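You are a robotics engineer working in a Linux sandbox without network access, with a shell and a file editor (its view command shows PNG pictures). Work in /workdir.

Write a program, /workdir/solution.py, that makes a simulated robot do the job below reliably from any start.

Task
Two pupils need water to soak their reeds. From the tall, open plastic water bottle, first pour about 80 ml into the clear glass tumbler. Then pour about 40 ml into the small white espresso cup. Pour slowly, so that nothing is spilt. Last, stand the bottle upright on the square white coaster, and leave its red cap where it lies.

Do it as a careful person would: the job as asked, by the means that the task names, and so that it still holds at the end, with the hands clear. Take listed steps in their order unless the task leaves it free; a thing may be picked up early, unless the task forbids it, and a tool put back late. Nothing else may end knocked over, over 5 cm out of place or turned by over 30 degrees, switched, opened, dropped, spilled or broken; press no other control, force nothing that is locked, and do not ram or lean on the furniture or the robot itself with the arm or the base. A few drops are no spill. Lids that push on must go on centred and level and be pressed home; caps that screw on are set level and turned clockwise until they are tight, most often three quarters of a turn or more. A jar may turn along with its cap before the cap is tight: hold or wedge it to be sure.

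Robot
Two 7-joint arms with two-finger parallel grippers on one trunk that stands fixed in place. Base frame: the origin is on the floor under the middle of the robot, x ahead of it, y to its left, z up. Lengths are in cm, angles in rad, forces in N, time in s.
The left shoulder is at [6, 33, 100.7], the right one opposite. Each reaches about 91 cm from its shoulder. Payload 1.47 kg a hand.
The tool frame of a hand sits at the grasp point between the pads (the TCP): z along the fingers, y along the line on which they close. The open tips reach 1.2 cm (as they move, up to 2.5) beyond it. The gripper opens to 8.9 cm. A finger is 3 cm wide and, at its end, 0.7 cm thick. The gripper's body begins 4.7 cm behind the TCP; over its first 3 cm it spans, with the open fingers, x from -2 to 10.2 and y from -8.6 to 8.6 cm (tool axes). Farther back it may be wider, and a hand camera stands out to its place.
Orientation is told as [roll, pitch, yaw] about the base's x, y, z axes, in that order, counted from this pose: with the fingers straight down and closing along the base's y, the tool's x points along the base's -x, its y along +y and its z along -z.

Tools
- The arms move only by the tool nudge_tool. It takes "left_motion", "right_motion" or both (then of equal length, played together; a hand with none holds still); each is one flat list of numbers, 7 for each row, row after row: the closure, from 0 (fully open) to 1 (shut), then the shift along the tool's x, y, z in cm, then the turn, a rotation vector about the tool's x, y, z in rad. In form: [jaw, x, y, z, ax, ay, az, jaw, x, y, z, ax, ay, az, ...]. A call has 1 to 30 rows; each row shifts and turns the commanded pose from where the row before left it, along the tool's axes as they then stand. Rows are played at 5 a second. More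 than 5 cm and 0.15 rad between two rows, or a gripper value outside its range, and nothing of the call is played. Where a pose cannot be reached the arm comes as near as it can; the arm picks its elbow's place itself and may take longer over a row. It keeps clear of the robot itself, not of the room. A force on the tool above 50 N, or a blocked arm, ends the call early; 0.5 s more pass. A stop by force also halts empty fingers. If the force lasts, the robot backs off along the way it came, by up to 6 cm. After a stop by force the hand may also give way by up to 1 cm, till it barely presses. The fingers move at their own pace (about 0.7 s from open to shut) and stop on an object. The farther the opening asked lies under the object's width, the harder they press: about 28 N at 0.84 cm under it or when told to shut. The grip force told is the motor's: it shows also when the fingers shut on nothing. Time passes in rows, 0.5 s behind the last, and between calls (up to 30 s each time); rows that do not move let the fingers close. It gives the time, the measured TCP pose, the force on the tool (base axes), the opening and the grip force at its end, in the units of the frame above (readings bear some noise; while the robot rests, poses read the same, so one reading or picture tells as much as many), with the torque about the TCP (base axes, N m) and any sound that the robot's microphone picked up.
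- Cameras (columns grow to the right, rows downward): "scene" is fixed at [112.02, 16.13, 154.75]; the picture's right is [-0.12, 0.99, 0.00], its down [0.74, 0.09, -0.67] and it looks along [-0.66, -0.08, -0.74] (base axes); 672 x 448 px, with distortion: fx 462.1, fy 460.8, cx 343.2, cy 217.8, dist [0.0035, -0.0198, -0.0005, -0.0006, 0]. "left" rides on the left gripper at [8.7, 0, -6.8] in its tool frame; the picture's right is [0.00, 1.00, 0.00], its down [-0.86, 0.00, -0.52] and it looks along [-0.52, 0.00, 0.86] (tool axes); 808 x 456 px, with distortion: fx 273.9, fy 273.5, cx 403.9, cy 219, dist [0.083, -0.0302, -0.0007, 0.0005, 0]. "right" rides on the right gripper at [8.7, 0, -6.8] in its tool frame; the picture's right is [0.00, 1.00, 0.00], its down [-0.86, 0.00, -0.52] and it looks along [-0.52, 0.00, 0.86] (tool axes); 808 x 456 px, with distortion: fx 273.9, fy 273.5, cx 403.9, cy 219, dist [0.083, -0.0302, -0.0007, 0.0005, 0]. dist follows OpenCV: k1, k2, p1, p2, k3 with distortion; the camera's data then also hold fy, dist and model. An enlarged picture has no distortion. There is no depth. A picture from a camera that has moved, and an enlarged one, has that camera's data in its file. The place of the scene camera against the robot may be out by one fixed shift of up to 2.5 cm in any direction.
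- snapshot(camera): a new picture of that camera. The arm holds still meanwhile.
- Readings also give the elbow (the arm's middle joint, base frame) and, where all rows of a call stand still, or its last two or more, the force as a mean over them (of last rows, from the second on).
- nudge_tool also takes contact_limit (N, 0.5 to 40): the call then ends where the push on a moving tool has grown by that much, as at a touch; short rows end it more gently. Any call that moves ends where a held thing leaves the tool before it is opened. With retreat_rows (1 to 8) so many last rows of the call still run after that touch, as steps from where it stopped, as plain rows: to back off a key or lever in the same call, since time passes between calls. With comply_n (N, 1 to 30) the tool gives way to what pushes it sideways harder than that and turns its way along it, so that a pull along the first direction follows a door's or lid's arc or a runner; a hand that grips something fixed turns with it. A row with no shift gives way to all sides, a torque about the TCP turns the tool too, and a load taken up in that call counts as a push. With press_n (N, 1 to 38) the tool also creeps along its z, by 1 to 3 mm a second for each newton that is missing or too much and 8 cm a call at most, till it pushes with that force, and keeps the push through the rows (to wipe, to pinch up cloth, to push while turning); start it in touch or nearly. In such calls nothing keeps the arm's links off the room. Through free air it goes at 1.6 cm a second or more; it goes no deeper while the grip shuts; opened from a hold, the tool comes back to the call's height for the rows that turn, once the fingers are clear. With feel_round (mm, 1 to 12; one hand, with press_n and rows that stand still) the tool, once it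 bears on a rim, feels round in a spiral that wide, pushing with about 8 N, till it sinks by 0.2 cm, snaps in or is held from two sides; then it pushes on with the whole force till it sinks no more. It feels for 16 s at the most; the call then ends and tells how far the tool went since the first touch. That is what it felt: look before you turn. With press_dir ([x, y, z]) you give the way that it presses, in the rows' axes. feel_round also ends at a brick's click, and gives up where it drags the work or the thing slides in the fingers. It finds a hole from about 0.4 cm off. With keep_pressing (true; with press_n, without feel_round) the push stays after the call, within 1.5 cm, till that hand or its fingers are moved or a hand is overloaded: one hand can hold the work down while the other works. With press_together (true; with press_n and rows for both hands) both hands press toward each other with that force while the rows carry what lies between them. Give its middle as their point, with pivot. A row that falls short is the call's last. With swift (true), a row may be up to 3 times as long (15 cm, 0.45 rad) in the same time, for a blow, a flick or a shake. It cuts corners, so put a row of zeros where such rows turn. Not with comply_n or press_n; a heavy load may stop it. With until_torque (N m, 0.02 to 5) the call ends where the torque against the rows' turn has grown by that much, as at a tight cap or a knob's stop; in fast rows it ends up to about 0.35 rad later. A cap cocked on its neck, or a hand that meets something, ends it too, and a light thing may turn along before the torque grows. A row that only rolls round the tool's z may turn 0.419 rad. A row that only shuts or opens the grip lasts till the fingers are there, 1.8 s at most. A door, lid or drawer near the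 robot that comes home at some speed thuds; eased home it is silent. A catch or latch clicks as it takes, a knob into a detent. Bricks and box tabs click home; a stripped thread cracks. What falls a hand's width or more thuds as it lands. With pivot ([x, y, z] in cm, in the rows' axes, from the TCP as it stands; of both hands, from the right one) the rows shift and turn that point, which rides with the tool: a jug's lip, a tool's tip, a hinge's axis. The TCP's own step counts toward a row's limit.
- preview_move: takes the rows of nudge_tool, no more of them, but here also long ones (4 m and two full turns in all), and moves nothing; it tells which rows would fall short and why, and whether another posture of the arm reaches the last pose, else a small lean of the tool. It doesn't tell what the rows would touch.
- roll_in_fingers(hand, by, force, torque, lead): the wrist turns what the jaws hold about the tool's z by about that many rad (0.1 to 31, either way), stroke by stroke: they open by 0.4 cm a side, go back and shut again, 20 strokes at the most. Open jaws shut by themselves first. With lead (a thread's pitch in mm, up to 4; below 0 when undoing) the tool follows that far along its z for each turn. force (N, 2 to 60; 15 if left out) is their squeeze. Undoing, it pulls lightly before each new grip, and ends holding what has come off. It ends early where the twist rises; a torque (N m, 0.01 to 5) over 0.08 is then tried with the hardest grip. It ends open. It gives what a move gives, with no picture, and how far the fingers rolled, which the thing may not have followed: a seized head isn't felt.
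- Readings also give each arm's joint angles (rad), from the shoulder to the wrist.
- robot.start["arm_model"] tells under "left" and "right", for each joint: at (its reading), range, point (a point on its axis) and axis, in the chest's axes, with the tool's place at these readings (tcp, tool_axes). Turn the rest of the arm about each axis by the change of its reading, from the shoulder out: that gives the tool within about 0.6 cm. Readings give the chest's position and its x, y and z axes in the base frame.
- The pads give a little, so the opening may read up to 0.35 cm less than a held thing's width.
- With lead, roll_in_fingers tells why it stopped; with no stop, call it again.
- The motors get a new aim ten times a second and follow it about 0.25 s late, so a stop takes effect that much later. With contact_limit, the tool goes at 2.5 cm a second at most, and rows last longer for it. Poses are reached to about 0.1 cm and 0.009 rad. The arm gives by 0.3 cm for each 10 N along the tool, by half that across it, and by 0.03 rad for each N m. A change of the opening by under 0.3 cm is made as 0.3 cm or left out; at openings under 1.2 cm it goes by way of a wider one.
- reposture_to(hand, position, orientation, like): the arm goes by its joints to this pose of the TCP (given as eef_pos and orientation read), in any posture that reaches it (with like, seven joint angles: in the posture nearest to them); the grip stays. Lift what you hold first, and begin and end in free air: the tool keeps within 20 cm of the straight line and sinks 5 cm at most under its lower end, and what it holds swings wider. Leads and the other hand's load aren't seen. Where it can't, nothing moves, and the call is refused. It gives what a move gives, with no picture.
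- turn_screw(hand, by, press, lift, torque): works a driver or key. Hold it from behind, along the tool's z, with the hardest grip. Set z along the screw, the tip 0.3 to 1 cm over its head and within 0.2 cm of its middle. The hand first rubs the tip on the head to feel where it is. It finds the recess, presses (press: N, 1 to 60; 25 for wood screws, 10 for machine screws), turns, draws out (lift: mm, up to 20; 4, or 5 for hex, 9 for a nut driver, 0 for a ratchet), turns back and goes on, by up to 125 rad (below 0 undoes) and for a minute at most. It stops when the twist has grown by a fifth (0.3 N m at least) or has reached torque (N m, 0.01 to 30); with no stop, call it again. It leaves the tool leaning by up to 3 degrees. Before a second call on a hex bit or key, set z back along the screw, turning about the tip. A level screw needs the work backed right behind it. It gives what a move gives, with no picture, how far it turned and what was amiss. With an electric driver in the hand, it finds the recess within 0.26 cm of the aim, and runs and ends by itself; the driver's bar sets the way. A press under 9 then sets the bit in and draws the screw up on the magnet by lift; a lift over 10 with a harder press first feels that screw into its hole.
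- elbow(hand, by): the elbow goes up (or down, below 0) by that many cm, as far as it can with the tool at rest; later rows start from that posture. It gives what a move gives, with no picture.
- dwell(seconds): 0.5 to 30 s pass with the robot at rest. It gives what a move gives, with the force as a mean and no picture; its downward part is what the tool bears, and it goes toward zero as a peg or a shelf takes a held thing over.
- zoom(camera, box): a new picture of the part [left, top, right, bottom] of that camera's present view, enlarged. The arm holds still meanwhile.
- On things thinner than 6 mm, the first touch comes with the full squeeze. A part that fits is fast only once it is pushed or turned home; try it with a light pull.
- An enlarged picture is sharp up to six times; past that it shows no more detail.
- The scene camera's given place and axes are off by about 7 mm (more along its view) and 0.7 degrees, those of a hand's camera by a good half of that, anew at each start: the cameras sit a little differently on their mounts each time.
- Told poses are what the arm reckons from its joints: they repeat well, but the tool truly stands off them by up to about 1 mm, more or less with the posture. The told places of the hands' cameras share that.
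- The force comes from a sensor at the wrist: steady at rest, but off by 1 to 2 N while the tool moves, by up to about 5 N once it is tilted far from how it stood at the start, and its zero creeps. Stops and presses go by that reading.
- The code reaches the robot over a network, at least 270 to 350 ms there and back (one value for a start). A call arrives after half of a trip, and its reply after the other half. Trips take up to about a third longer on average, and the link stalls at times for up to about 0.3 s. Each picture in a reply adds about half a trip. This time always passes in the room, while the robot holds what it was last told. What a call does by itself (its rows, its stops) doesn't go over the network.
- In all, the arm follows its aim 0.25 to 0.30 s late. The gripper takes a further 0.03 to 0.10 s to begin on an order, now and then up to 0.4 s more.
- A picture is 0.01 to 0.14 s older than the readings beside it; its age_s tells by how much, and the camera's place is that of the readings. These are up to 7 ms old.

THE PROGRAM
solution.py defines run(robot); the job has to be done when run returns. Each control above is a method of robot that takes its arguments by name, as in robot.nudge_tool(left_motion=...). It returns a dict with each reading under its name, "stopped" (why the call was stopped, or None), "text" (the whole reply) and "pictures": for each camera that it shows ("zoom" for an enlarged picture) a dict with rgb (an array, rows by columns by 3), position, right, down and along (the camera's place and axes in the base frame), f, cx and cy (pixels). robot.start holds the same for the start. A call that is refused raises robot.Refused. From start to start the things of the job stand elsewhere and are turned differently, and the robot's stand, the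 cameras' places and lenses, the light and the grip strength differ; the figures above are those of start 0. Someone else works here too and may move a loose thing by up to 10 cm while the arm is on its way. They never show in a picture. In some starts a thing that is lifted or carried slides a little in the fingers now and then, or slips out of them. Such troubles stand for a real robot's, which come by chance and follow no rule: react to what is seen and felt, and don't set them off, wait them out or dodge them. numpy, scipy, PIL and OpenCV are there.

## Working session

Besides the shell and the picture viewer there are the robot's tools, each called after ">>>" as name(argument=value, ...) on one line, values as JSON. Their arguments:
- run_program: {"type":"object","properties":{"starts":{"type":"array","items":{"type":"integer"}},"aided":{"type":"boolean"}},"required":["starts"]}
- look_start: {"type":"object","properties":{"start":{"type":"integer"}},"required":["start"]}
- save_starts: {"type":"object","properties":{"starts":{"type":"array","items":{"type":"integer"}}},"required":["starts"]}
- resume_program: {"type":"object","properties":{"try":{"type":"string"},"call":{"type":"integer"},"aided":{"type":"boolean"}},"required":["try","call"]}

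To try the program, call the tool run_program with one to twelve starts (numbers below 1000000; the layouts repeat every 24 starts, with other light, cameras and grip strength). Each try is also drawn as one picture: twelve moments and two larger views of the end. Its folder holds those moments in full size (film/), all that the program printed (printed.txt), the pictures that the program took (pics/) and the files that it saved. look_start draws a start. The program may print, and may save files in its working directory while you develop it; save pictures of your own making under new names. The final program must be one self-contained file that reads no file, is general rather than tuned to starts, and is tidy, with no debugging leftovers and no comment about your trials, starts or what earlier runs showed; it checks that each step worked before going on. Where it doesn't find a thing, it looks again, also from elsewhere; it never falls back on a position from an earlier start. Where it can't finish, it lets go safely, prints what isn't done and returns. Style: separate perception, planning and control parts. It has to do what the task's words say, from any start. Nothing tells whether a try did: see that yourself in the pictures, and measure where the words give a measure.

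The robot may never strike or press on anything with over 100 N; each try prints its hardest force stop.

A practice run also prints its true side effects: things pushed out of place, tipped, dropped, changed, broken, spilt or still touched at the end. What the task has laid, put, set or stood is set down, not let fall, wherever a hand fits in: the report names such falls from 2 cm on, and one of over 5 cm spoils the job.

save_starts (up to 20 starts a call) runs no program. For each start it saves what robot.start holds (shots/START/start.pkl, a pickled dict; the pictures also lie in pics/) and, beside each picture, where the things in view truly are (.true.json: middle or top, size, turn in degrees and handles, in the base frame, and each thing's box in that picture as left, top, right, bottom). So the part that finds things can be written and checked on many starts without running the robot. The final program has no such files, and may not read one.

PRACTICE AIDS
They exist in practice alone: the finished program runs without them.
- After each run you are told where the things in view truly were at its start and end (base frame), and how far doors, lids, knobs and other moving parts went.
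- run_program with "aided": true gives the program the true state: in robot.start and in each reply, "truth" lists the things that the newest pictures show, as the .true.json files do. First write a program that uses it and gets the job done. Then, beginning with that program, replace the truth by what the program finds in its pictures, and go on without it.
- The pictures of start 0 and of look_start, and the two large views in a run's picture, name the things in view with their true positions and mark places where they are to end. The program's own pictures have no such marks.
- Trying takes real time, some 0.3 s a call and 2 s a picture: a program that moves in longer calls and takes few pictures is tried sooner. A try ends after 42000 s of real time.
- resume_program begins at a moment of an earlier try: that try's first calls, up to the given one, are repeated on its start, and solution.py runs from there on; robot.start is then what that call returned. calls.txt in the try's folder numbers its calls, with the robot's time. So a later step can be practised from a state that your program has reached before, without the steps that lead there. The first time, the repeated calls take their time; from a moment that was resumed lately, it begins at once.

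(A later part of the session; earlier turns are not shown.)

>>> run_program(starts=[19422,77069,44,68,38,33518,36,54], aided=true)

```text
start 19422: the program ran to its end; ended at 463 s after 212 calls; force stops 0; side effects: none; picture: runs/019_start19422/film.png
truly, at the start (base frame, cm): water bottle middle [67.9, -1.3, 85.6], turned 117.0 degrees; tumbler middle [78.4, 9.0, 79.9], turned -152.0 degrees; espresso cup middle [81.9, 24.7, 78.1], turned -138.0 degrees; coaster middle [50.2, -2.8, 75.1], turned 57.0 degrees; cork phone stand middle [57.3, -12.7, 81.6], turned 60.0 degrees; glasses case middle [59.0, 7.4, 76.8], turned 53.0 degrees
truly, at the end (base frame, cm): water bottle middle [50.5, -2.9, 85.9], turned 80.0 degrees; tumbler middle [78.4, 9.0, 79.9], turned -152.0 degrees; espresso cup middle [81.9, 24.7, 78.1], turned -138.0 degrees; coaster middle [50.2, -2.8, 75.1], turned 57.0 degrees; mouse mat middle [80.6, 15.5, 75.1], turned 45.0 degrees; glasses case middle [59.0, 7.4, 76.8], turned 53.0 degrees
truly, parts that move: black laptop print key slides from 0 (shut) to 2 (open) mm: -0 at the start, -0 to -0 on the way, -0 at the end; black laptop backup key slides from 0 (shut) to 2 (open) mm: -0 at the start, -0 to -0 on the way, -0 at the end; black laptop power button slides from 0 (shut) to 2 (open) mm: -0 at the start, -0 to -0 on the way, -0 at the end; black laptop send key slides from 0 (shut) to 2 (open) mm: -0 at the start, -0 to -0 on the way, -0 at the end; black laptop end key slides from 0 (shut) to 2 (open) mm: -0 at the start, -0 to -0 on the way, -0 at the end; black laptop right key slides from 0 (shut) to 2 (open) mm: -0 at the start, -0 to -0 on the way, -0 at the end; black laptop delete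 key slides from 0 (shut) to 2 (open) mm: -0 at the start, -0 to -0 on the way, -0 at the end; black laptop down key slides from 0 (shut) to 2 (open) mm: -0 at the start, -0 to -0 on the way, -0 at the end
Done: 80 ml into the tumbler (84 ml poured).
Done: 40 ml into the cup (41 ml poured).
Done: the bottle stood on the coaster.
real 2308 sim 461.2

start 77069: the program ran to its end; ended at 477 s after 237 calls; force stops 0; side effects: none; picture: runs/019_start77069/film.png
truly, at the start (base frame, cm): water bottle middle [66.0, -3.3, 85.6], turned -21.0 degrees; tumbler middle [72.7, 17.4, 79.9], turned 77.0 degrees; espresso cup middle [90.2, 19.4, 78.1], turned -153.0 degrees; coaster middle [50.2, -2.8, 75.1], turned 57.0 degrees; cork phone stand middle [57.3, -12.7, 81.6], turned 60.0 degrees
truly, at the end (base frame, cm): water bottle middle [50.1, -3.0, 85.9], turned -63.0 degrees; tumbler middle [72.7, 17.4, 79.9], turned 77.0 degrees; espresso cup middle [90.2, 19.4, 78.1], turned -153.0 degrees; coaster middle [50.2, -2.8, 75.1], turned 57.0 degrees; mouse mat middle [80.6, 15.5, 75.1], turned 45.0 degrees; glasses case middle [59.0, 7.4, 76.8], turned 53.0 degrees
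truly, parts that move: black laptop print key slides from 0 (shut) to 2 (open) mm: -0 at the start, -0 to -0 on the way, -0 at the end; black laptop backup key slides from 0 (shut) to 2 (open) mm: -0 at the start, -0 to -0 on the way, -0 at the end; black laptop power button slides from 0 (shut) to 2 (open) mm: -0 at the start, -0 to -0 on the way, -0 at the end; black laptop send key slides from 0 (shut) to 2 (open) mm: -0 at the start, -0 to -0 on the way, -0 at the end; black laptop end key slides from 0 (shut) to 2 (open) mm: -0 at the start, -0 to -0 on the way, -0 at the end; black laptop right key slides from 0 (shut) to 2 (open) mm: -0 at the start, -0 to -0 on the way, -0 at the end; black laptop delete key slides from 0 (shut) to 2 (open) mm: -0 at the start, -0 to -0 on the way, -0 at the end; gaming chair left armrest slides from 0 (shut) to 70 (open) mm: -0 at the start, -0 to -0 on the way, -0 at the end
Done: 80 ml into the tumbler (82 ml poured).
Done: 40 ml into the cup (40 ml poured).
Done: the bottle stood on the coaster.
real 2029 sim 475.5

start 44: the program ran to its end; ended at 283 s after 118 calls; force stops 0; side effects: none; picture: runs/019_start44/film.png
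truly, at the start (base frame, cm): water bottle middle [70.4, 3.8, 85.6], turned -39.0 degrees; tumbler middle [93.4, 19.6, 79.9], turned -65.0 degrees; espresso cup middle [83.3, 24.5, 78.1], turned -43.0 degrees; coaster middle [49.4, -1.8, 75.1], turned 120.0 degrees; cork phone stand middle [60.8, -9.2, 81.6], turned 60.0 degrees
truly, at the end (base frame, cm): water bottle middle [49.3, -1.9, 85.9], turned -45.0 degrees; tumbler middle [93.4, 19.6, 79.9], turned -65.0 degrees; espresso cup middle [83.3, 24.5, 78.1], turned -43.0 degrees; coaster middle [49.4, -1.8, 75.1], turned 120.0 degrees; glasses case middle [62.6, 10.9, 76.8], turned 53.0 degrees; mouse mat middle [84.1, 19.1, 75.1], turned 45.0 degrees
truly, parts that move: black laptop power button slides from 0 (shut) to 2 (open) mm: -0 at the start, -0 to -0 on the way, -0 at the end; black laptop print key slides from 0 (shut) to 2 (open) mm: -0 at the start, -0 to -0 on the way, -0 at the end; black laptop backup key slides from 0 (shut) to 2 (open) mm: -0 at the start, -0 to -0 on the way, -0 at the end; black laptop send key slides from 0 (shut) to 2 (open) mm: -0 at the start, -0 to -0 on the way, -0 at the end; black laptop end key slides from 0 (shut) to 2 (open) mm: -0 at the start, -0 to -0 on the way, -0 at the end; black laptop delete key slides from 0 (shut) to 2 (open) mm: -0 at the start, -0 to -0 on the way, -0 at the end; black laptop right key slides from 0 (shut) to 2 (open) mm: -0 at the start, -0 to -0 on the way, -0 at the end; gaming chair left armrest slides from 0 (shut) to 70 (open) mm: -0 at the start, -0 to -0 on the way, -0 at the end
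Done: 80 ml into the tumbler (74 ml poured).
Done: 40 ml into the cup (42 ml poured).
Done: the bottle stood on the coaster.
real 1890 sim 280.7

start 68: the program ran to its end; ended at 293 s after 122 calls; force stops 0; side effects: none; picture: runs/019_start68/film.png
truly, at the start (base frame, cm): water bottle middle [70.4, 3.8, 85.6], turned -39.0 degrees; tumbler middle [93.4, 19.6, 79.9], turned -64.0 degrees; espresso cup middle [83.3, 24.5, 78.1], turned -43.0 degrees; coaster middle [49.4, -1.8, 75.1], turned 120.0 degrees; cork phone stand middle [60.8, -9.2, 81.6], turned 60.0 degrees; glasses case middle [62.6, 11.0, 76.8], turned 53.0 degrees
truly, at the end (base frame, cm): water bottle middle [49.4, -1.9, 85.9], turned -53.0 degrees; tumbler middle [93.4, 19.6, 79.9], turned -65.0 degrees; espresso cup middle [83.3, 24.5, 78.1], turned -43.0 degrees; coaster middle [49.4, -1.8, 75.1], turned 120.0 degrees; glasses case middle [62.6, 11.0, 76.8], turned 53.0 degrees; mouse mat middle [84.1, 19.1, 75.1], turned 45.0 degrees
truly, parts that move: black laptop power button slides from 0 (shut) to 2 (open) mm: -0 at the start, -0 to -0 on the way, -0 at the end; black laptop print key slides from 0 (shut) to 2 (open) mm: -0 at the start, -0 to -0 on the way, -0 at the end; black laptop backup key slides from 0 (shut) to 2 (open) mm: -0 at the start, -0 to -0 on the way, -0 at the end; black laptop send key slides from 0 (shut) to 2 (open) mm: -0 at the start, -0 to -0 on the way, -0 at the end; black laptop end key slides from 0 (shut) to 2 (open) mm: -0 at the start, -0 to -0 on the way, -0 at the end; black laptop delete key slides from 0 (shut) to 2 (open) mm: -0 at the start, -0 to -0 on the way, -0 at the end; black laptop right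 key slides from 0 (shut) to 2 (open) mm: -0 at the start, -0 to -0 on the way, -0 at the end; gaming chair left armrest slides from 0 (shut) to 70 (open) mm: -0 at the start, -0 to -0 on the way, -0 at the end
Done: 80 ml into the tumbler (81 ml poured).
Done: 40 ml into the cup (40 ml poured).
Done: the bottle stood on the coaster.
real 2068 sim 290.7

start 38: the program ran to its end; ended at 476 s after 218 calls; force stops 0; side effects: none; picture: runs/019_start38/film.png
truly, at the start (base frame, cm): water bottle middle [65.8, -1.3, 85.6], turned 169.0 degrees; tumbler middle [81.0, 20.9, 79.9], turned 111.0 degrees; espresso cup middle [91.3, 14.8, 78.1], turned -119.0 degrees; coaster middle [50.2, -2.8, 75.1], turned 57.0 degrees; cork phone stand middle [57.3, -12.7, 81.6], turned 60.0 degrees
truly, at the end (base frame, cm): water bottle middle [50.5, -3.0, 85.9], turned 126.0 degrees; tumbler middle [81.0, 20.9, 79.9], turned 111.0 degrees; espresso cup middle [91.3, 14.8, 78.1], turned -119.0 degrees; coaster middle [50.2, -2.8, 75.1], turned 57.0 degrees; mouse mat middle [80.6, 15.6, 75.1], turned 45.0 degrees; glasses case middle [59.0, 7.4, 76.8], turned 53.0 degrees; bottle cap middle [78.5, -6.4, 75.8], turned 45.0 degrees
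truly, parts that move: black laptop print key slides from 0 (shut) to 2 (open) mm: -0 at the start, -0 to -0 on the way, -0 at the end; black laptop backup key slides from 0 (shut) to 2 (open) mm: -0 at the start, -0 to -0 on the way, -0 at the end; black laptop power button slides from 0 (shut) to 2 (open) mm: -0 at the start, -0 to -0 on the way, -0 at the end; black laptop send key slides from 0 (shut) to 2 (open) mm: -0 at the start, -0 to -0 on the way, -0 at the end; black laptop end key slides from 0 (shut) to 2 (open) mm: -0 at the start, -0 to -0 on the way, -0 at the end; black laptop right key slides from 0 (shut) to 2 (open) mm: -0 at the start, -0 to -0 on the way, -0 at the end; black laptop delete key slides from 0 (shut) to 2 (open) mm: -0 at the start, -0 to -0 on the way, -0 at the end; gaming chair left armrest slides from 0 (shut) to 70 (open) mm: -0 at the start, -0 to -0 on the way, -0 at the end
Done: 80 ml into the tumbler (82 ml poured).
Done: 40 ml into the cup (43 ml poured).
Done: the bottle stood on the coaster.
real 2326 sim 474.0

start 33518: the program ran to its end; ended at 718 s after 384 calls; force stops 0; side effects: none; picture: runs/019_start33518/film.png
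truly, at the start (base frame, cm): water bottle middle [65.8, -1.3, 85.6], turned 169.0 degrees; tumbler middle [81.0, 20.9, 79.9], turned 111.0 degrees; espresso cup middle [91.3, 14.8, 78.1], turned -119.0 degrees; coaster middle [50.2, -2.8, 75.1], turned 57.0 degrees; cork phone stand middle [57.3, -12.7, 81.6], turned 60.0 degrees
truly, at the end (base frame, cm): water bottle middle [50.0, -3.0, 85.9], turned 153.0 degrees; tumbler middle [81.0, 20.9, 79.9], turned 111.0 degrees; espresso cup middle [91.3, 14.8, 78.1], turned -119.0 degrees; coaster middle [50.2, -2.8, 75.1], turned 57.0 degrees; mouse mat middle [80.6, 15.5, 75.1], turned 45.0 degrees; glasses case middle [59.0, 7.4, 76.8], turned 53.0 degrees; bottle cap middle [78.5, -6.4, 75.8], turned 45.0 degrees
truly, parts that move: black laptop print key slides from 0 (shut) to 2 (open) mm: -0 at the start, -0 to -0 on the way, -0 at the end; black laptop backup key slides from 0 (shut) to 2 (open) mm: -0 at the start, -0 to -0 on the way, -0 at the end; black laptop power button slides from 0 (shut) to 2 (open) mm: -0 at the start, -0 to -0 on the way, -0 at the end; black laptop send key slides from 0 (shut) to 2 (open) mm: -0 at the start, -0 to -0 on the way, -0 at the end; black laptop end key slides from 0 (shut) to 2 (open) mm: -0 at the start, -0 to -0 on the way, -0 at the end; black laptop right key slides from 0 (shut) to 2 (open) mm: -0 at the start, -0 to -0 on the way, -0 at the end; black laptop delete key slides from 0 (shut) to 2 (open) mm: -0 at the start, -0 to -0 on the way, -0 at the end; gaming chair left armrest slides from 0 (shut) to 70 (open) mm: -0 at the start, -0 to -0 on the way, -0 at the end
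Done: 80 ml into the tumbler (74 ml poured).
Done: 40 ml into the cup (38 ml poured).
Done: the bottle stood on the coaster.
real 2456 sim 716.8

start 36: the program ran to its end; ended at 402 s after 177 calls; force stops 0; side effects: none; picture: runs/019_start36/film.png
truly, at the start (base frame, cm): water bottle middle [71.2, -3.8, 85.6], turned 171.0 degrees; tumbler middle [81.9, 4.4, 79.9], turned 140.0 degrees; espresso cup middle [84.5, 20.4, 78.1], turned 168.0 degrees; coaster middle [53.7, -6.4, 75.1], turned 57.0 degrees; cork phone stand middle [60.8, -16.3, 81.6], turned 60.0 degrees
truly, at the end (base frame, cm): water bottle middle [53.8, -6.4, 85.9], turned 171.0 degrees; tumbler middle [81.9, 4.4, 79.9], turned 140.0 degrees; espresso cup middle [84.5, 20.4, 78.1], turned 168.0 degrees; coaster middle [53.7, -6.4, 75.1], turned 57.0 degrees; mouse mat middle [84.1, 12.0, 75.1], turned 45.0 degrees; glasses case middle [62.6, 3.9, 76.8], turned 53.0 degrees
truly, parts that move: black laptop end key slides from 0 (shut) to 2 (open) mm: -0 at the start, -0 to -0 on the way, -0 at the end; black laptop send key slides from 0 (shut) to 2 (open) mm: -0 at the start, -0 to -0 on the way, -0 at the end; black laptop backup key slides from 0 (shut) to 2 (open) mm: -0 at the start, -0 to -0 on the way, -0 at the end; black laptop print key slides from 0 (shut) to 2 (open) mm: -0 at the start, -0 to -0 on the way, -0 at the end; black laptop power button slides from 0 (shut) to 2 (open) mm: -0 at the start, -0 to -0 on the way, -0 at the end; black laptop right key slides from 0 (shut) to 2 (open) mm: -0 at the start, -0 to -0 on the way, -0 at the end; black laptop down key slides from 0 (shut) to 2 (open) mm: -0 at the start, -0 to -0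 on the way, -0 at the end; gaming chair left armrest slides from 0 (shut) to 70 (open) mm: -0 at the start, -0 to -0 on the way, -0 at the end
Done: 80 ml into the tumbler (80 ml poured).
Done: 40 ml into the cup (39 ml poured).
Done: the bottle stood on the coaster.
real 2255 sim 399.9

start 54: the program ran to its end; ended at 553 s after 264 calls; force stops 0; side effects: none; picture: runs/019_start54/film.png
truly, at the start (base frame, cm): water bottle middle [67.9, -1.3, 85.6], turned 117.0 degrees; tumbler middle [78.4, 9.0, 79.9], turned -152.0 degrees; espresso cup middle [81.9, 24.7, 78.1], turned -138.0 degrees; coaster middle [50.2, -2.8, 75.1], turned 57.0 degrees; glasses case middle [59.0, 7.4, 76.8], turned 53.0 degrees; cork phone stand middle [57.3, -12.7, 81.6], turned 60.0 degrees
truly, at the end (base frame, cm): water bottle middle [50.3, -2.9, 85.9], turned 96.0 degrees; tumbler middle [78.4, 9.0, 79.9], turned -152.0 degrees; espresso cup middle [81.9, 24.7, 78.1], turned -138.0 degrees; coaster middle [50.2, -2.8, 75.1], turned 57.0 degrees; mouse mat middle [80.6, 15.5, 75.1], turned 45.0 degrees; glasses case middle [59.0, 7.4, 76.8], turned 53.0 degrees
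truly, parts that move: black laptop print key slides from 0 (shut) to 2 (open) mm: -0 at the start, -0 to -0 on the way, -0 at the end; black laptop backup key slides from 0 (shut) to 2 (open) mm: -0 at the start, -0 to -0 on the way, -0 at the end; black laptop power button slides from 0 (shut) to 2 (open) mm: -0 at the start, -0 to -0 on the way, -0 at the end; black laptop send key slides from 0 (shut) to 2 (open) mm: -0 at the start, -0 to -0 on the way, -0 at the end; black laptop end key slides from 0 (shut) to 2 (open) mm: -0 at the start, -0 to -0 on the way, -0 at the end; black laptop right key slides from 0 (shut) to 2 (open) mm: -0 at the start, -0 to -0 on the way, -0 at the end; black laptop delete key slides from 0 (shut) to 2 (open) mm: -0 at the start, -0 to -0 on the way, -0 at the end; black laptop down key slides from 0 (shut) to 2 (open) mm: -0 at the start, -0 to -0 on the way, -0 at the end
Done: 80 ml into the tumbler (85 ml poured).
Done: 40 ml into the cup (39 ml poured).
Done: the bottle stood on the coaster.
real 2638 sim 551.3
```

```bash
cd /workdir/dev && cat build.sh && ls -la src && ./build.sh && wc /workdir/solution.py && ls /workdir/runs | tail -30
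```

```text
#!/bin/bash
cd /workdir/dev; cat src/*.py "$@" > ../solution.py; python -m py_compile ../solution.py && wc -l ../solution.py; rm -rf ../__pycache__
total 88
drwxr-xr-x 2 agent agent  4096 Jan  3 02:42 .
drwxr-xr-x 4 agent agent  4096 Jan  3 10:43 ..
-rw-r--r-- 1 agent agent  4674 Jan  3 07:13 a_base.py
-rw-r--r-- 1 agent agent 12567 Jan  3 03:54 b_see.py
-rw-r--r-- 1 agent agent  6380 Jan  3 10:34 b_see2.py
-rw-r--r-- 1 agent agent 15184 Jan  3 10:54 c_plan.py
-rw-r--r-- 1 agent agent  3083 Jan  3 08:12 d_flow.py
-rw-r--r-- 1 agent agent  4501 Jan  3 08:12 e_hand.py
-rw-r--r-- 1 agent agent 19110 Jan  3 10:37 f_job.py
1477 ../solution.py
 1477  7394 65499 /workdir/solution.py
016_start14
016_start15
016_start16
016_start17
016_start18
016_start19
016_start20
016_start21
016_start22
016_start23
018_start151777
018_start19422
018_start2875
018_start312648
018_start33518
018_start481130
018_start48211
018_start604953
018_start7306
018_start77069
018_start865091
018_start920404
019_start19422
019_start33518
019_start36
019_start38
019_start44
019_start54
019_start68
019_start77069
```

```bash
cd /workdir && sed -n 1,520p solution.py
```

```text
"""Pour 80 ml into the tumbler and 40 ml into the espresso cup, then stand the bottle on the coaster.

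The left hand holds the bottle from the side and its camera does most of the seeing; the right
hand stands aside and only looks. Amounts are dosed with a model of the flow over the bottle's
lip and checked on the water level in the bottle. Units: cm, ml, rad, s, N.
"""
from contextlib import suppress
from dataclasses import dataclass, field, replace
from typing import NamedTuple

import cv2
import numpy as np
from scipy import ndimage
from scipy.optimize import least_squares
from scipy.spatial.transform import Rotation

# ======================================================================================
# The job and the sizes of its things
# ======================================================================================

SERVINGS = {"tumbler": 80.0, "cup": 40.0}       # in this order
VESSELS = tuple(SERVINGS)


class Shape(NamedTuple):
    mark: float     # height over the desk of the outline that the thing is found by
    radius: float   # of the room that the thing takes up
    top: float


SHAPES = {
    "bottle": Shape(19.6, 3.1, 21.3),
    "tumbler": Shape(9.4, 4.0, 9.5),
    "cup": Shape(5.8, 3.0, 5.9),
    "coaster": Shape(0.3, 6.6, 0.3),
}
CUP_HANDLE_REACH, CUP_HANDLE_TOP = 5.4, 5.6
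COASTER_SIDES = (8.5, 10.0)
LOW_CLUTTER = 3.8       # flat things up to this height may lie anywhere on the desk

BODY_RADIUS, MOUTH_RADIUS, RING_RADIUS = 3.05, 1.35, 1.65
BOTTLE_HEIGHTS = (0.1, 0.7, 13.5, 14.5, 15.5, 19.0, 21.3)
BOTTLE_BORES = (2.65, BODY_RADIUS, BODY_RADIUS, 2.9, 2.6, 1.28, 1.28)    # inner radius at those heights
RING_HEIGHT, MOUTH_HEIGHT = SHAPES["bottle"].mark, SHAPES["bottle"].top
LABEL_TOP, SHOULDER = 10.65, 13.5


class Failure(Exception):
    """A step did not work."""


class Setback(Failure):
    """A step did not work, but may once the bottle has been taken anew."""


# ======================================================================================
# Geometry
# ======================================================================================

UP = np.array([0.0, 0.0, 1.0])
FINGERS_DOWN = np.diag([-1.0, 1.0, -1.0])
DEG = np.pi / 180


def unit(v):
    return v / np.linalg.norm(v, axis=-1, keepdims=True)


def turn(vector):
    return cv2.Rodrigues(np.asarray(vector, float))[0]


def turn_vector(matrix):
    return cv2.Rodrigues(matrix)[0].ravel()


def righting(axis):
    """The shortest turn that sets an axis upright."""
    return turn(np.cross(axis, UP) / np.sinc(np.arccos(min(axis[2], 1.0)) / np.pi))


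def heading(azimuth):
    return np.array([np.cos(azimuth), np.sin(azimuth), 0.0])


def azimuth_of(v):
    return np.arctan2(v[1], v[0])


def at_height(point, z):
    return np.array([point[0], point[1], z])


def circle(radius, z, angles):
    radius, z, angles = np.broadcast_arrays(radius, z, angles)
    return np.stack([radius * np.cos(angles), radius * np.sin(angles), z], -1)


def all_round(count):
    return np.linspace(0, 2 * np.pi, count, endpoint=False)


class Pose(NamedTuple):
    p: np.ndarray
    R: np.ndarray

    def __matmul__(self, other):
        return Pose(self.p + self.R @ other.p, self.R @ other.R)

    def inverse(self):
        return Pose(-self.R.T @ self.p, self.R.T)

    def apply(self, points):
        return self.p + points @ self.R.T

    def shifted(self, by):
        return Pose(self.p + by, self.R)

    def toward(self, other, share):
        return Pose(self.p + share * (other.p - self.p),
                    self.R @ turn(share * turn_vector(self.R.T @ other.R)))

    def steps_to(self, other, shift, angle):
        return max(np.linalg.norm(other.p - self.p) / shift,
                   np.linalg.norm(turn_vector(self.R.T @ other.R)) / angle)


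CAMERA_ON_TOOL = Pose(np.array([8.7, 0.0, -6.8]),
                      np.array([[0, -0.854, -0.52], [1, 0, 0], [0, -0.52, 0.854]]))
CAMERA_DIP = np.arccos(CAMERA_ON_TOOL.R[2, 2])


def pointing(azimuth, pitch):
    """Tool axes with the fingers along an azimuth, pitched down, and the camera on top."""
    z = heading(azimuth) * np.cos(pitch) - UP * np.sin(pitch)
    y = heading(azimuth - np.pi / 2)
    return np.column_stack([np.cross(y, z), y, z])


@dataclass
class Desk:
    """What is known of the desk: its height, where the things stand, and other tall things."""
    z: float
    places: dict
    clutter: np.ndarray = field(default_factory=lambda: np.zeros((0, 4)))   # x, y, radius, top

    def point(self, name, height=0.0):
        return at_height(self.places[name], self.z + height)

    def mark(self, name):
        return self.point(name, SHAPES[name].mark)


# ======================================================================================
# Perception: pictures
# ======================================================================================

AS_TOLD = Pose(np.zeros(3), np.eye(3))


class View:
    """A picture with its camera. `mount` is the camera's true pose within its told one."""

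    def __init__(self, picture, mount=AS_TOLD, blockers=()):
        self.rgb = picture["rgb"].astype(np.float32)
        axes = np.column_stack([picture["right"], picture["down"], picture["along"]])
        self.told = Pose(np.array(picture["position"], float), Rotation.from_matrix(axes).as_matrix())
        self.mount = mount
        self.focal = np.array([picture["f"], picture.get("fy", picture["f"])])
        self.centre = np.array([picture["cx"], picture["cy"]])
        self.dist = np.array(picture.get("dist", np.zeros(5)), float)
        self.clear = np.ones(self.rgb.shape[:2], np.float32)
        self.cover(blockers)

    @property
    def camera(self):
        return self.told @ self.mount

    def cover(self, balls):
        """Mark the pixels that are hidden behind the balls."""
        height, width = self.clear.shape
        rays = self.rays(np.dstack(np.meshgrid(np.arange(2, width, 4), np.arange(2, height, 4))))
        hidden = np.zeros(rays.shape[:2], bool)
        for *centre, radius in balls:
            sight = centre - self.camera.p
            if sight @ sight > 3 * radius ** 2:
                hidden |= rays @ sight > np.sqrt(sight @ sight - (radius + 0.15) ** 2)
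        self.clear *= 1 - cv2.resize(hidden.astype(np.float32), (width, height))

    def project(self, points):
        local = self.camera.inverse().apply(points)
        x, y = np.moveaxis(local[..., :2] / np.maximum(local[..., 2:], 1e-3), -1, 0)
        k1, k2, p1, p2, k3 = self.dist
        r2 = x * x + y * y
        gain = 1 + r2 * (k1 + r2 * (k2 + r2 * k3))
        bent = np.stack([x * gain + 2 * p1 * x * y + p2 * (r2 + 2 * x * x),
                         y * gain + 2 * p2 * x * y + p1 * (r2 + 2 * y * y)], -1)
        return np.where(r2[..., None] < 3.2, bent * self.focal + self.centre, -1e4)

    def rays(self, pixels):
        pixels = np.asarray(pixels, float)
        bent = ((pixels - self.centre) / self.focal).reshape(-1, 1, 2)
        flat = cv2.undistortPoints(bent, np.eye(3), self.dist).reshape(pixels.shape)
        return unit(np.concatenate([flat, np.ones_like(flat[..., :1])], -1)) @ self.camera.R.T

    def sample(self, image, points):
        """The image's values where a grid of points appears."""
        pixels = self.project(points).astype(np.float32)
        return cv2.remap(image, pixels, None, cv2.INTER_LINEAR)

    def redness(self):
        r, g, b = np.moveaxis(self.rgb, -1, 0)
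        return np.clip(((r - g - 1.5 * np.abs(g - b)) / (r + 15) - 0.2) / 0.2, 0, 1)

    def brightness(self):
        return self.rgb.mean(-1)


class PlanView:
    """A view redrawn from above, on a level plane round a point."""

    def __init__(self, view, middle, reach, cell):
        self.view, self.middle, self.cell = view, middle, cell
        ticks = np.arange(-reach, reach, cell)
        self.points = np.dstack([*np.meshgrid(ticks, ticks), np.zeros((len(ticks),) * 2)]) + middle
        self.pixels = view.project(self.points).astype(np.float32)
        self.blur = max(0.5, 0.4 * cell * view.focal[0] / np.linalg.norm(middle - view.camera.p))
        self.seen = cv2.erode((self.draw(view.clear) > 0.99).astype(np.float32), np.ones((5, 5)))

    def draw(self, image):
        return cv2.remap(cv2.GaussianBlur(image, (0, 0), self.blur), self.pixels, None, cv2.INTER_LINEAR)

    def offsets(self, reach):
        """The cells round a place, as complex numbers."""
        ticks = np.arange(-int(reach / self.cell), int(reach / self.cell) + 1) * self.cell
        return ticks + 1j * ticks[:, None]

    def edges(self, faint):
        """The direction in which it gets brighter; of full length where the slope is over `faint`."""
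        image = np.log(self.draw(self.view.brightness()) + 20)
        slope = (cv2.Scharr(image, -1, 1, 0) + 1j * cv2.Scharr(image, -1, 0, 1)) / (32 * self.cell)
        return slope / np.hypot(np.abs(slope), faint)

    def match(self, image, template):
        """For each place, the mean agreement of the image with the template's visible part."""
        def summed(a, b):
            return cv2.filter2D((a * self.seen).astype(np.float32), -1, b.astype(np.float32),
                                borderType=cv2.BORDER_CONSTANT)
        total = summed(image.real, template.real)
        if np.iscomplexobj(template):
            total += summed(image.imag, template.imag)
        weight = np.abs(template)
        return total / np.maximum(summed(1.0, weight), 0.45 * weight.sum())

    def peak(self, score, reach):
        """Where the score is highest within reach of the middle, and its value."""
        score = score * (np.linalg.norm(self.points - self.middle, axis=-1) < reach)
        best = np.unravel_index(score.argmax(), score.shape)
        near = np.linalg.norm(self.points - self.points[best], axis=-1) < 0.6
        weights = np.maximum(score[near] - 0.8 * score[best], 1e-9)
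        return np.average(self.points[near], axis=0, weights=weights), score[best]


# ======================================================================================
# Perception: the things on the desk
# ======================================================================================


def band(distance, width):
    return np.exp(-0.5 * (distance / width) ** 2)


def bottle_score(plan):
    """The red ring on the neck, unlike the cap, is hollow."""
    red, r = plan.draw(plan.view.redness()), np.abs(plan.offsets(2.8))
    return (plan.match(red, band(r - 1.5, 0.1)) - plan.match(red, band(r, 0.7))
            - plan.match(red, band(r - 2.2, 0.25)))


def is_white(plan, template):
    """Near 1 where what lies under the template is far brighter than the darker part of the picture."""
    brightness = plan.view.brightness()
    dark, light = np.percentile(brightness, (25, 99))
    return plan.match(np.clip((plan.draw(brightness) - dark) / (0.5 * (light - dark)), 0, 1), template)


def glass_rim_matches(plan, sectors):
    """For each sector of the tumbler's rim, how well a thin line follows it round each place."""
    edges, spot = plan.edges(0.1), plan.offsets(4.5)
    lines = edges ** 2 - ndimage.gaussian_filter(edges, 0.25 / plan.cell) ** 2
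    rim = band(np.abs(spot) - 3.87, 0.12) * np.exp(2j * np.angle(spot))
    sector = np.angle(spot) / (2 * np.pi) * sectors % sectors // 1
    return np.array([plan.match(lines, rim * (sector == k)) for k in range(sectors)])


def tumbler_score(plan):
    """A rim has to show in most of its sectors, and nothing white lies inside it."""
    weaker = np.sort(glass_rim_matches(plan, 12), axis=0)[2:7].mean(0)
    return weaker * np.sqrt(np.abs(1 - is_white(plan, band(np.abs(plan.offsets(4.5)), 2.0))))


def cup_score(plan):
    spot = plan.offsets(3.4)
    r = np.abs(spot)
    rim_edges = (band(r - 2.58, 0.08) + band(r - 3.0, 0.08)) * np.exp(2j * np.angle(spot))
    return plan.match(plan.edges(0.3) ** 2, rim_edges) * is_white(plan, band(r - 2.8, 0.1))


def coaster_score(plan):
    edges, spot, best = plan.edges(0.5), plan.offsets(7.0), 0
    half_x, half_y = np.array(COASTER_SIDES) / 2
    for yaw in np.exp(1j * np.arange(0, 180, 3) * DEG):
        x, y = (spot / yaw).real, (spot / yaw).imag
        outward = (np.sign(x) * band(np.abs(x) - half_x, 0.2) * (np.abs(y) < half_y)
                   + 1j * np.sign(y) * band(np.abs(y) - half_y, 0.2) * (np.abs(x) < half_x))
        best = np.maximum(best, plan.match(edges, -outward * yaw))
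    return best * is_white(plan, 1.0 * (np.abs(spot) < half_x))


FINDERS = {     # score, cell size, and the score from which on the thing counts as seen
    "bottle": (bottle_score, 0.1, 0.35),
    "tumbler": (tumbler_score, 0.1, 0.22),
    "cup": (cup_score, 0.1, 0.5),
    "coaster": (coaster_score, 0.2, 0.6),
}


def spot_thing(view, name, middle, reach):
    """The likeliest place of a thing's outline within reach of a point, and how sure it is (1: enough)."""
    score_of, cell, enough = FINDERS[name]
    plan = PlanView(view, middle, reach + SHAPES[name].radius + 1, cell)
    point, score = plan.peak(score_of(plan), reach)
    return point, score / enough


def confirm_thing(view, name, expected):
    """The thing's exact place if as much of it as shows is where it is expected, else None."""
    score_of, cell, enough = FINDERS[name]
    plan = PlanView(view, expected, SHAPES[name].radius + 4, cell)
    point, score = plan.peak(glass_rim_matches(plan, 1)[0] if name == "tumbler" else score_of(plan), 3.0)
    return point if score > 0.7 * enough and np.linalg.norm(point - expected) < 0.8 else None


def rough_desk_height(views, middle, reach):
    """From the height at which the views agree on the bottle's ring."""
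    def agreement(z):
        plans = [PlanView(view, at_height(middle, z), reach, 0.25) for view in views]
        return sum(np.maximum(bottle_score(plan), 0) for plan in plans).max()
    lowest_camera = min(view.camera.p[2] for view in views)
    coarse = max(np.arange(lowest_camera - 40, lowest_camera - 8, 1.0), key=agreement)
    return max(coarse + np.arange(-1, 1.1, 0.25), key=agreement) - RING_HEIGHT


class Sighting(NamedTuple):
    name: str
    told: Pose          # of the camera
    ray: np.ndarray     # in the camera's axes


def sighting(view, name, point):
    return Sighting(name, view.told, unit(view.camera.inverse().apply(point)))


def adjust(sightings, desk):
    """The camera's mount, the desk's height and the places that explain the sightings best."""
    names = sorted({s.name for s in sightings})

    def unpack(x):
        places = dict(desk.places, **dict(zip(names, x[7:].reshape(-1, 2))))
        return Pose(x[:3], turn(x[3:6] * DEG)), replace(desk, z=x[6], places=places)

    def misses(x):
        mount, guess = unpack(x)
        off_ray = [np.cross(s.ray, (s.told @ mount).inverse().apply(guess.mark(s.name)))
                   for s in sightings]
        return np.r_[np.ravel(off_ray) / 0.06, x[:6] / 0.5]

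    start = np.r_[np.zeros(6), desk.z, np.ravel([desk.places[n] for n in names])]
    return unpack(least_squares(misses, start, loss="soft_l1").x)


def agreed_place(views, name, middle, reach):
    """The place at which at least two views show the thing, or None."""
    def backing(point):
        return np.sort([spot_thing(view, name, point, 2.0)[1] for view in views])
    spots = [spot_thing(view, name, middle, reach)[0] for view in views]
    sureness, point = max(((backing(p), p) for p in spots), key=lambda option: option[0].sum())
    return point[:2] if sureness[-2] >= 1 else None


def settle(views, desk):
    """Refine a rough desk together with the mount of the camera that took the views."""
    for reach in (2.5, 1.0):
        sightings = []
        for view in views:
            for name in desk.places:
                point, sureness = spot_thing(view, name, desk.mark(name), reach)
                if sureness >= 1:
                    sightings.append(sighting(view, name, point))
        mount, desk = adjust(sightings, desk)
        for view in views:
            view.mount = mount
    return mount, desk


def tall_clutter(views, desk, middle, reach):
    """Columns that hold whatever stands out from the grey desk by its colour in all the views."""
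    cell = 0.6
    ticks, heights = np.arange(-reach, reach, cell), desk.z + np.arange(LOW_CLUTTER, RING_HEIGHT - 1, cell)
    spots = np.dstack(np.meshgrid(ticks, ticks)).reshape(-1, 2) + middle[:2]
    spots = spots[np.linalg.norm(spots - desk.places["bottle"], axis=1) > BODY_RADIUS + 1]
    voxels = np.dstack(np.broadcast_arrays(spots[:, :1], spots[:, 1:], heights))
    coloured = plain = 0
    for view in views:
        rgb = cv2.GaussianBlur(view.rgb, (0, 0), 1.2)
        rgb *= np.median(rgb.mean(-1, keepdims=True) / (rgb + 1), axis=(0, 1))
        vivid = (np.ptp(rgb, axis=-1) / (rgb.max(-1) + 20) > 0.22).astype(np.float32)
        vivid = view.sample(cv2.morphologyEx(vivid, cv2.MORPH_CLOSE, np.ones((7, 7))), voxels) > 0.2
        seen = view.sample(view.clear, voxels) > 0.99
        coloured, plain = coloured + (seen & vivid), plain + (seen & ~vivid)
    tops = np.where((coloured >= 3) & (plain == 0), heights, 0).max(1)
    return np.column_stack([spots, np.full(len(spots), cell / 2), tops + cell / 2])[tops > 0]


# ======================================================================================
# Perception: the bottle from close by
# ======================================================================================

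RING_TUBE = 0.115       # radius of the ring's rounded edge
RING_ON_BOTTLE = Pose(RING_HEIGHT * UP, np.eye(3))
FAR_TURNED = 18 * DEG
FAR_SIDE = np.linspace(-70, 70, 141) * DEG


def squeezed(width):
    """How the fingers flatten the soft bottle, as a scale along each of its axes."""
    return np.array([1.0, min(1.0, width / (2 * BODY_RADIUS)), 1.0])


def slipped(bottle, pivot, angle, slide):
    """The bottle's pose after it has slid along its axis and turned about the pads."""
    R = turn(angle * bottle.R[:, 1])
    return Pose(pivot + R @ (bottle.p - pivot - slide * bottle.R[:, 2]), R @ bottle.R)


def likeliest_pose(view, poses, scale, enough):
    """The bottle's pose whose ring lies best on the red in the view, or None if none does."""
    red = cv2.GaussianBlur(view.redness(), (0, 0), 2.0)
    radii = RING_RADIUS + np.array([[-0.15], [0.3], [-0.8]])
    probes = scale * circle(radii, RING_HEIGHT, all_round(36)).reshape(-1, 3)
    found = view.sample(red, np.array([pose.apply(probes) for pose in poses]))
    scores = found.reshape(len(poses), 3, -1).mean(-1) @ [1, -1, -1]
    return poses[scores.argmax()] if scores.max() > enough else None


def fit_ring(view, guess, scale):
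    """The bottle's pose from the outline of its ring, or None if that isn't near the guess."""
    ring, angles = guess @ RING_ON_BOTTLE, all_round(120)
    chroma = view.rgb[..., 0] - view.rgb[..., 1]
    for reach in (0.25, 0.2, 0.12, 0.08, 0.08):
        spokes = scale * circle(RING_RADIUS - RING_TUBE, 0, angles) @ ring.R.T
        along = np.roll(spokes, -1, 0) - np.roll(spokes, 1, 0)
        outward = unit(np.cross(ring.p + spokes - view.camera.p, along))
        steps = np.linspace(-reach, reach, 41)
        across = (ring.p + spokes)[:, None] + (RING_TUBE + steps[:, None]) * outward[:, None]
        fall = np.maximum(-np.gradient(view.sample(chroma, across), axis=1), 0)
        offsets = fall ** 3 @ steps / ((fall ** 3).sum(1) + 1e-9)
        sharp = fall.sum(1) > 20
        if sharp.mean() < 0.5:
            return None
        J = np.column_stack([outward, np.cross(spokes, outward) @ ring.R[:, :2]])[sharp]
        fit = least_squares(lambda x: J @ x - offsets[sharp], np.zeros(5), loss="soft_l1", f_scale=reach / 15)
        ring = Pose(ring.p + fit.x[:3], ring.R @ turn([*fit.x[3:], 0]))
    fitting = np.sum(np.abs(fit.fun) < 0.025) / len(angles)
    return ring @ RING_ON_BOTTLE.inverse() if fitting > 0.5 else None


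def locate_standing_bottle(view, guess):
    scale, shifts = np.ones(3), np.mgrid[-2:2:0.15, -1.5:1.5:0.15, -1:1:0.15].reshape(3, -1).T
    rough = likeliest_pose(view, [guess.shifted(guess.R @ shift) for shift in shifts], scale, enough=0.08)
    return None if rough is None else fit_ring(view, rough, scale)


def locate_held_bottle(view, gripped, pivot, scale):
    """The pose of a bottle that may have slipped since it was gripped, or None.

    Far turned, it shows its ring from the front, and the outline no longer tells its slant.
    """
    poses = [slipped(gripped, pivot, angle, slide)
             for angle in np.arange(-38, 15, 0.5) * DEG for slide in np.arange(-0.6, 4.2, 0.07)]
    rough = likeliest_pose(view, poses, scale, enough=0.2)
    if rough is None or gripped.steps_to(rough, np.inf, FAR_TURNED) > 1:
        return rough
    return fit_ring(view, rough, scale)


def squeezed_width(view, bottle, opening):
    """The width at which the gripped bottle appears to stand as it did before the fingers closed."""
    def nod(width):
        seen = fit_ring(view, bottle, squeezed(width))
        return 1 + abs(width - opening) if seen is None else abs(seen.R[:, 2] @ bottle.R[:, 0])
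    return min(opening + np.arange(-0.2, 0.36, 0.025), key=nod)


def far_wall(bottle, scale, heights):
    return bottle.apply(scale * circle(BODY_RADIUS, heights, FAR_SIDE))


def wall_lines(view, bottle, scale):
    """The heights of the edges that run all across the bottle's far wall, the clearest first."""
    step = 0.02
    heights = np.arange(0.5, SHOULDER, step)[:, None]
    image = np.log(cv2.GaussianBlur(view.rgb, (0, 0), 1.0) + 20)
    unbroken = brighter_below = 0
    for slant in np.arange(-0.45, 0.46, 0.05):
        wall = view.sample(image, far_wall(bottle, scale, heights + slant * np.sin(FAR_SIDE)))
        slope = ndimage.gaussian_filter(wall, (2, 1, 0), order=(1, 0, 0)) / step
        edge = np.linalg.norm(slope, axis=-1)
        edge = np.maximum(edge - ndimage.percentile_filter(edge, 40, (41, 1)), 0)
        edge /= edge + 0.5
```

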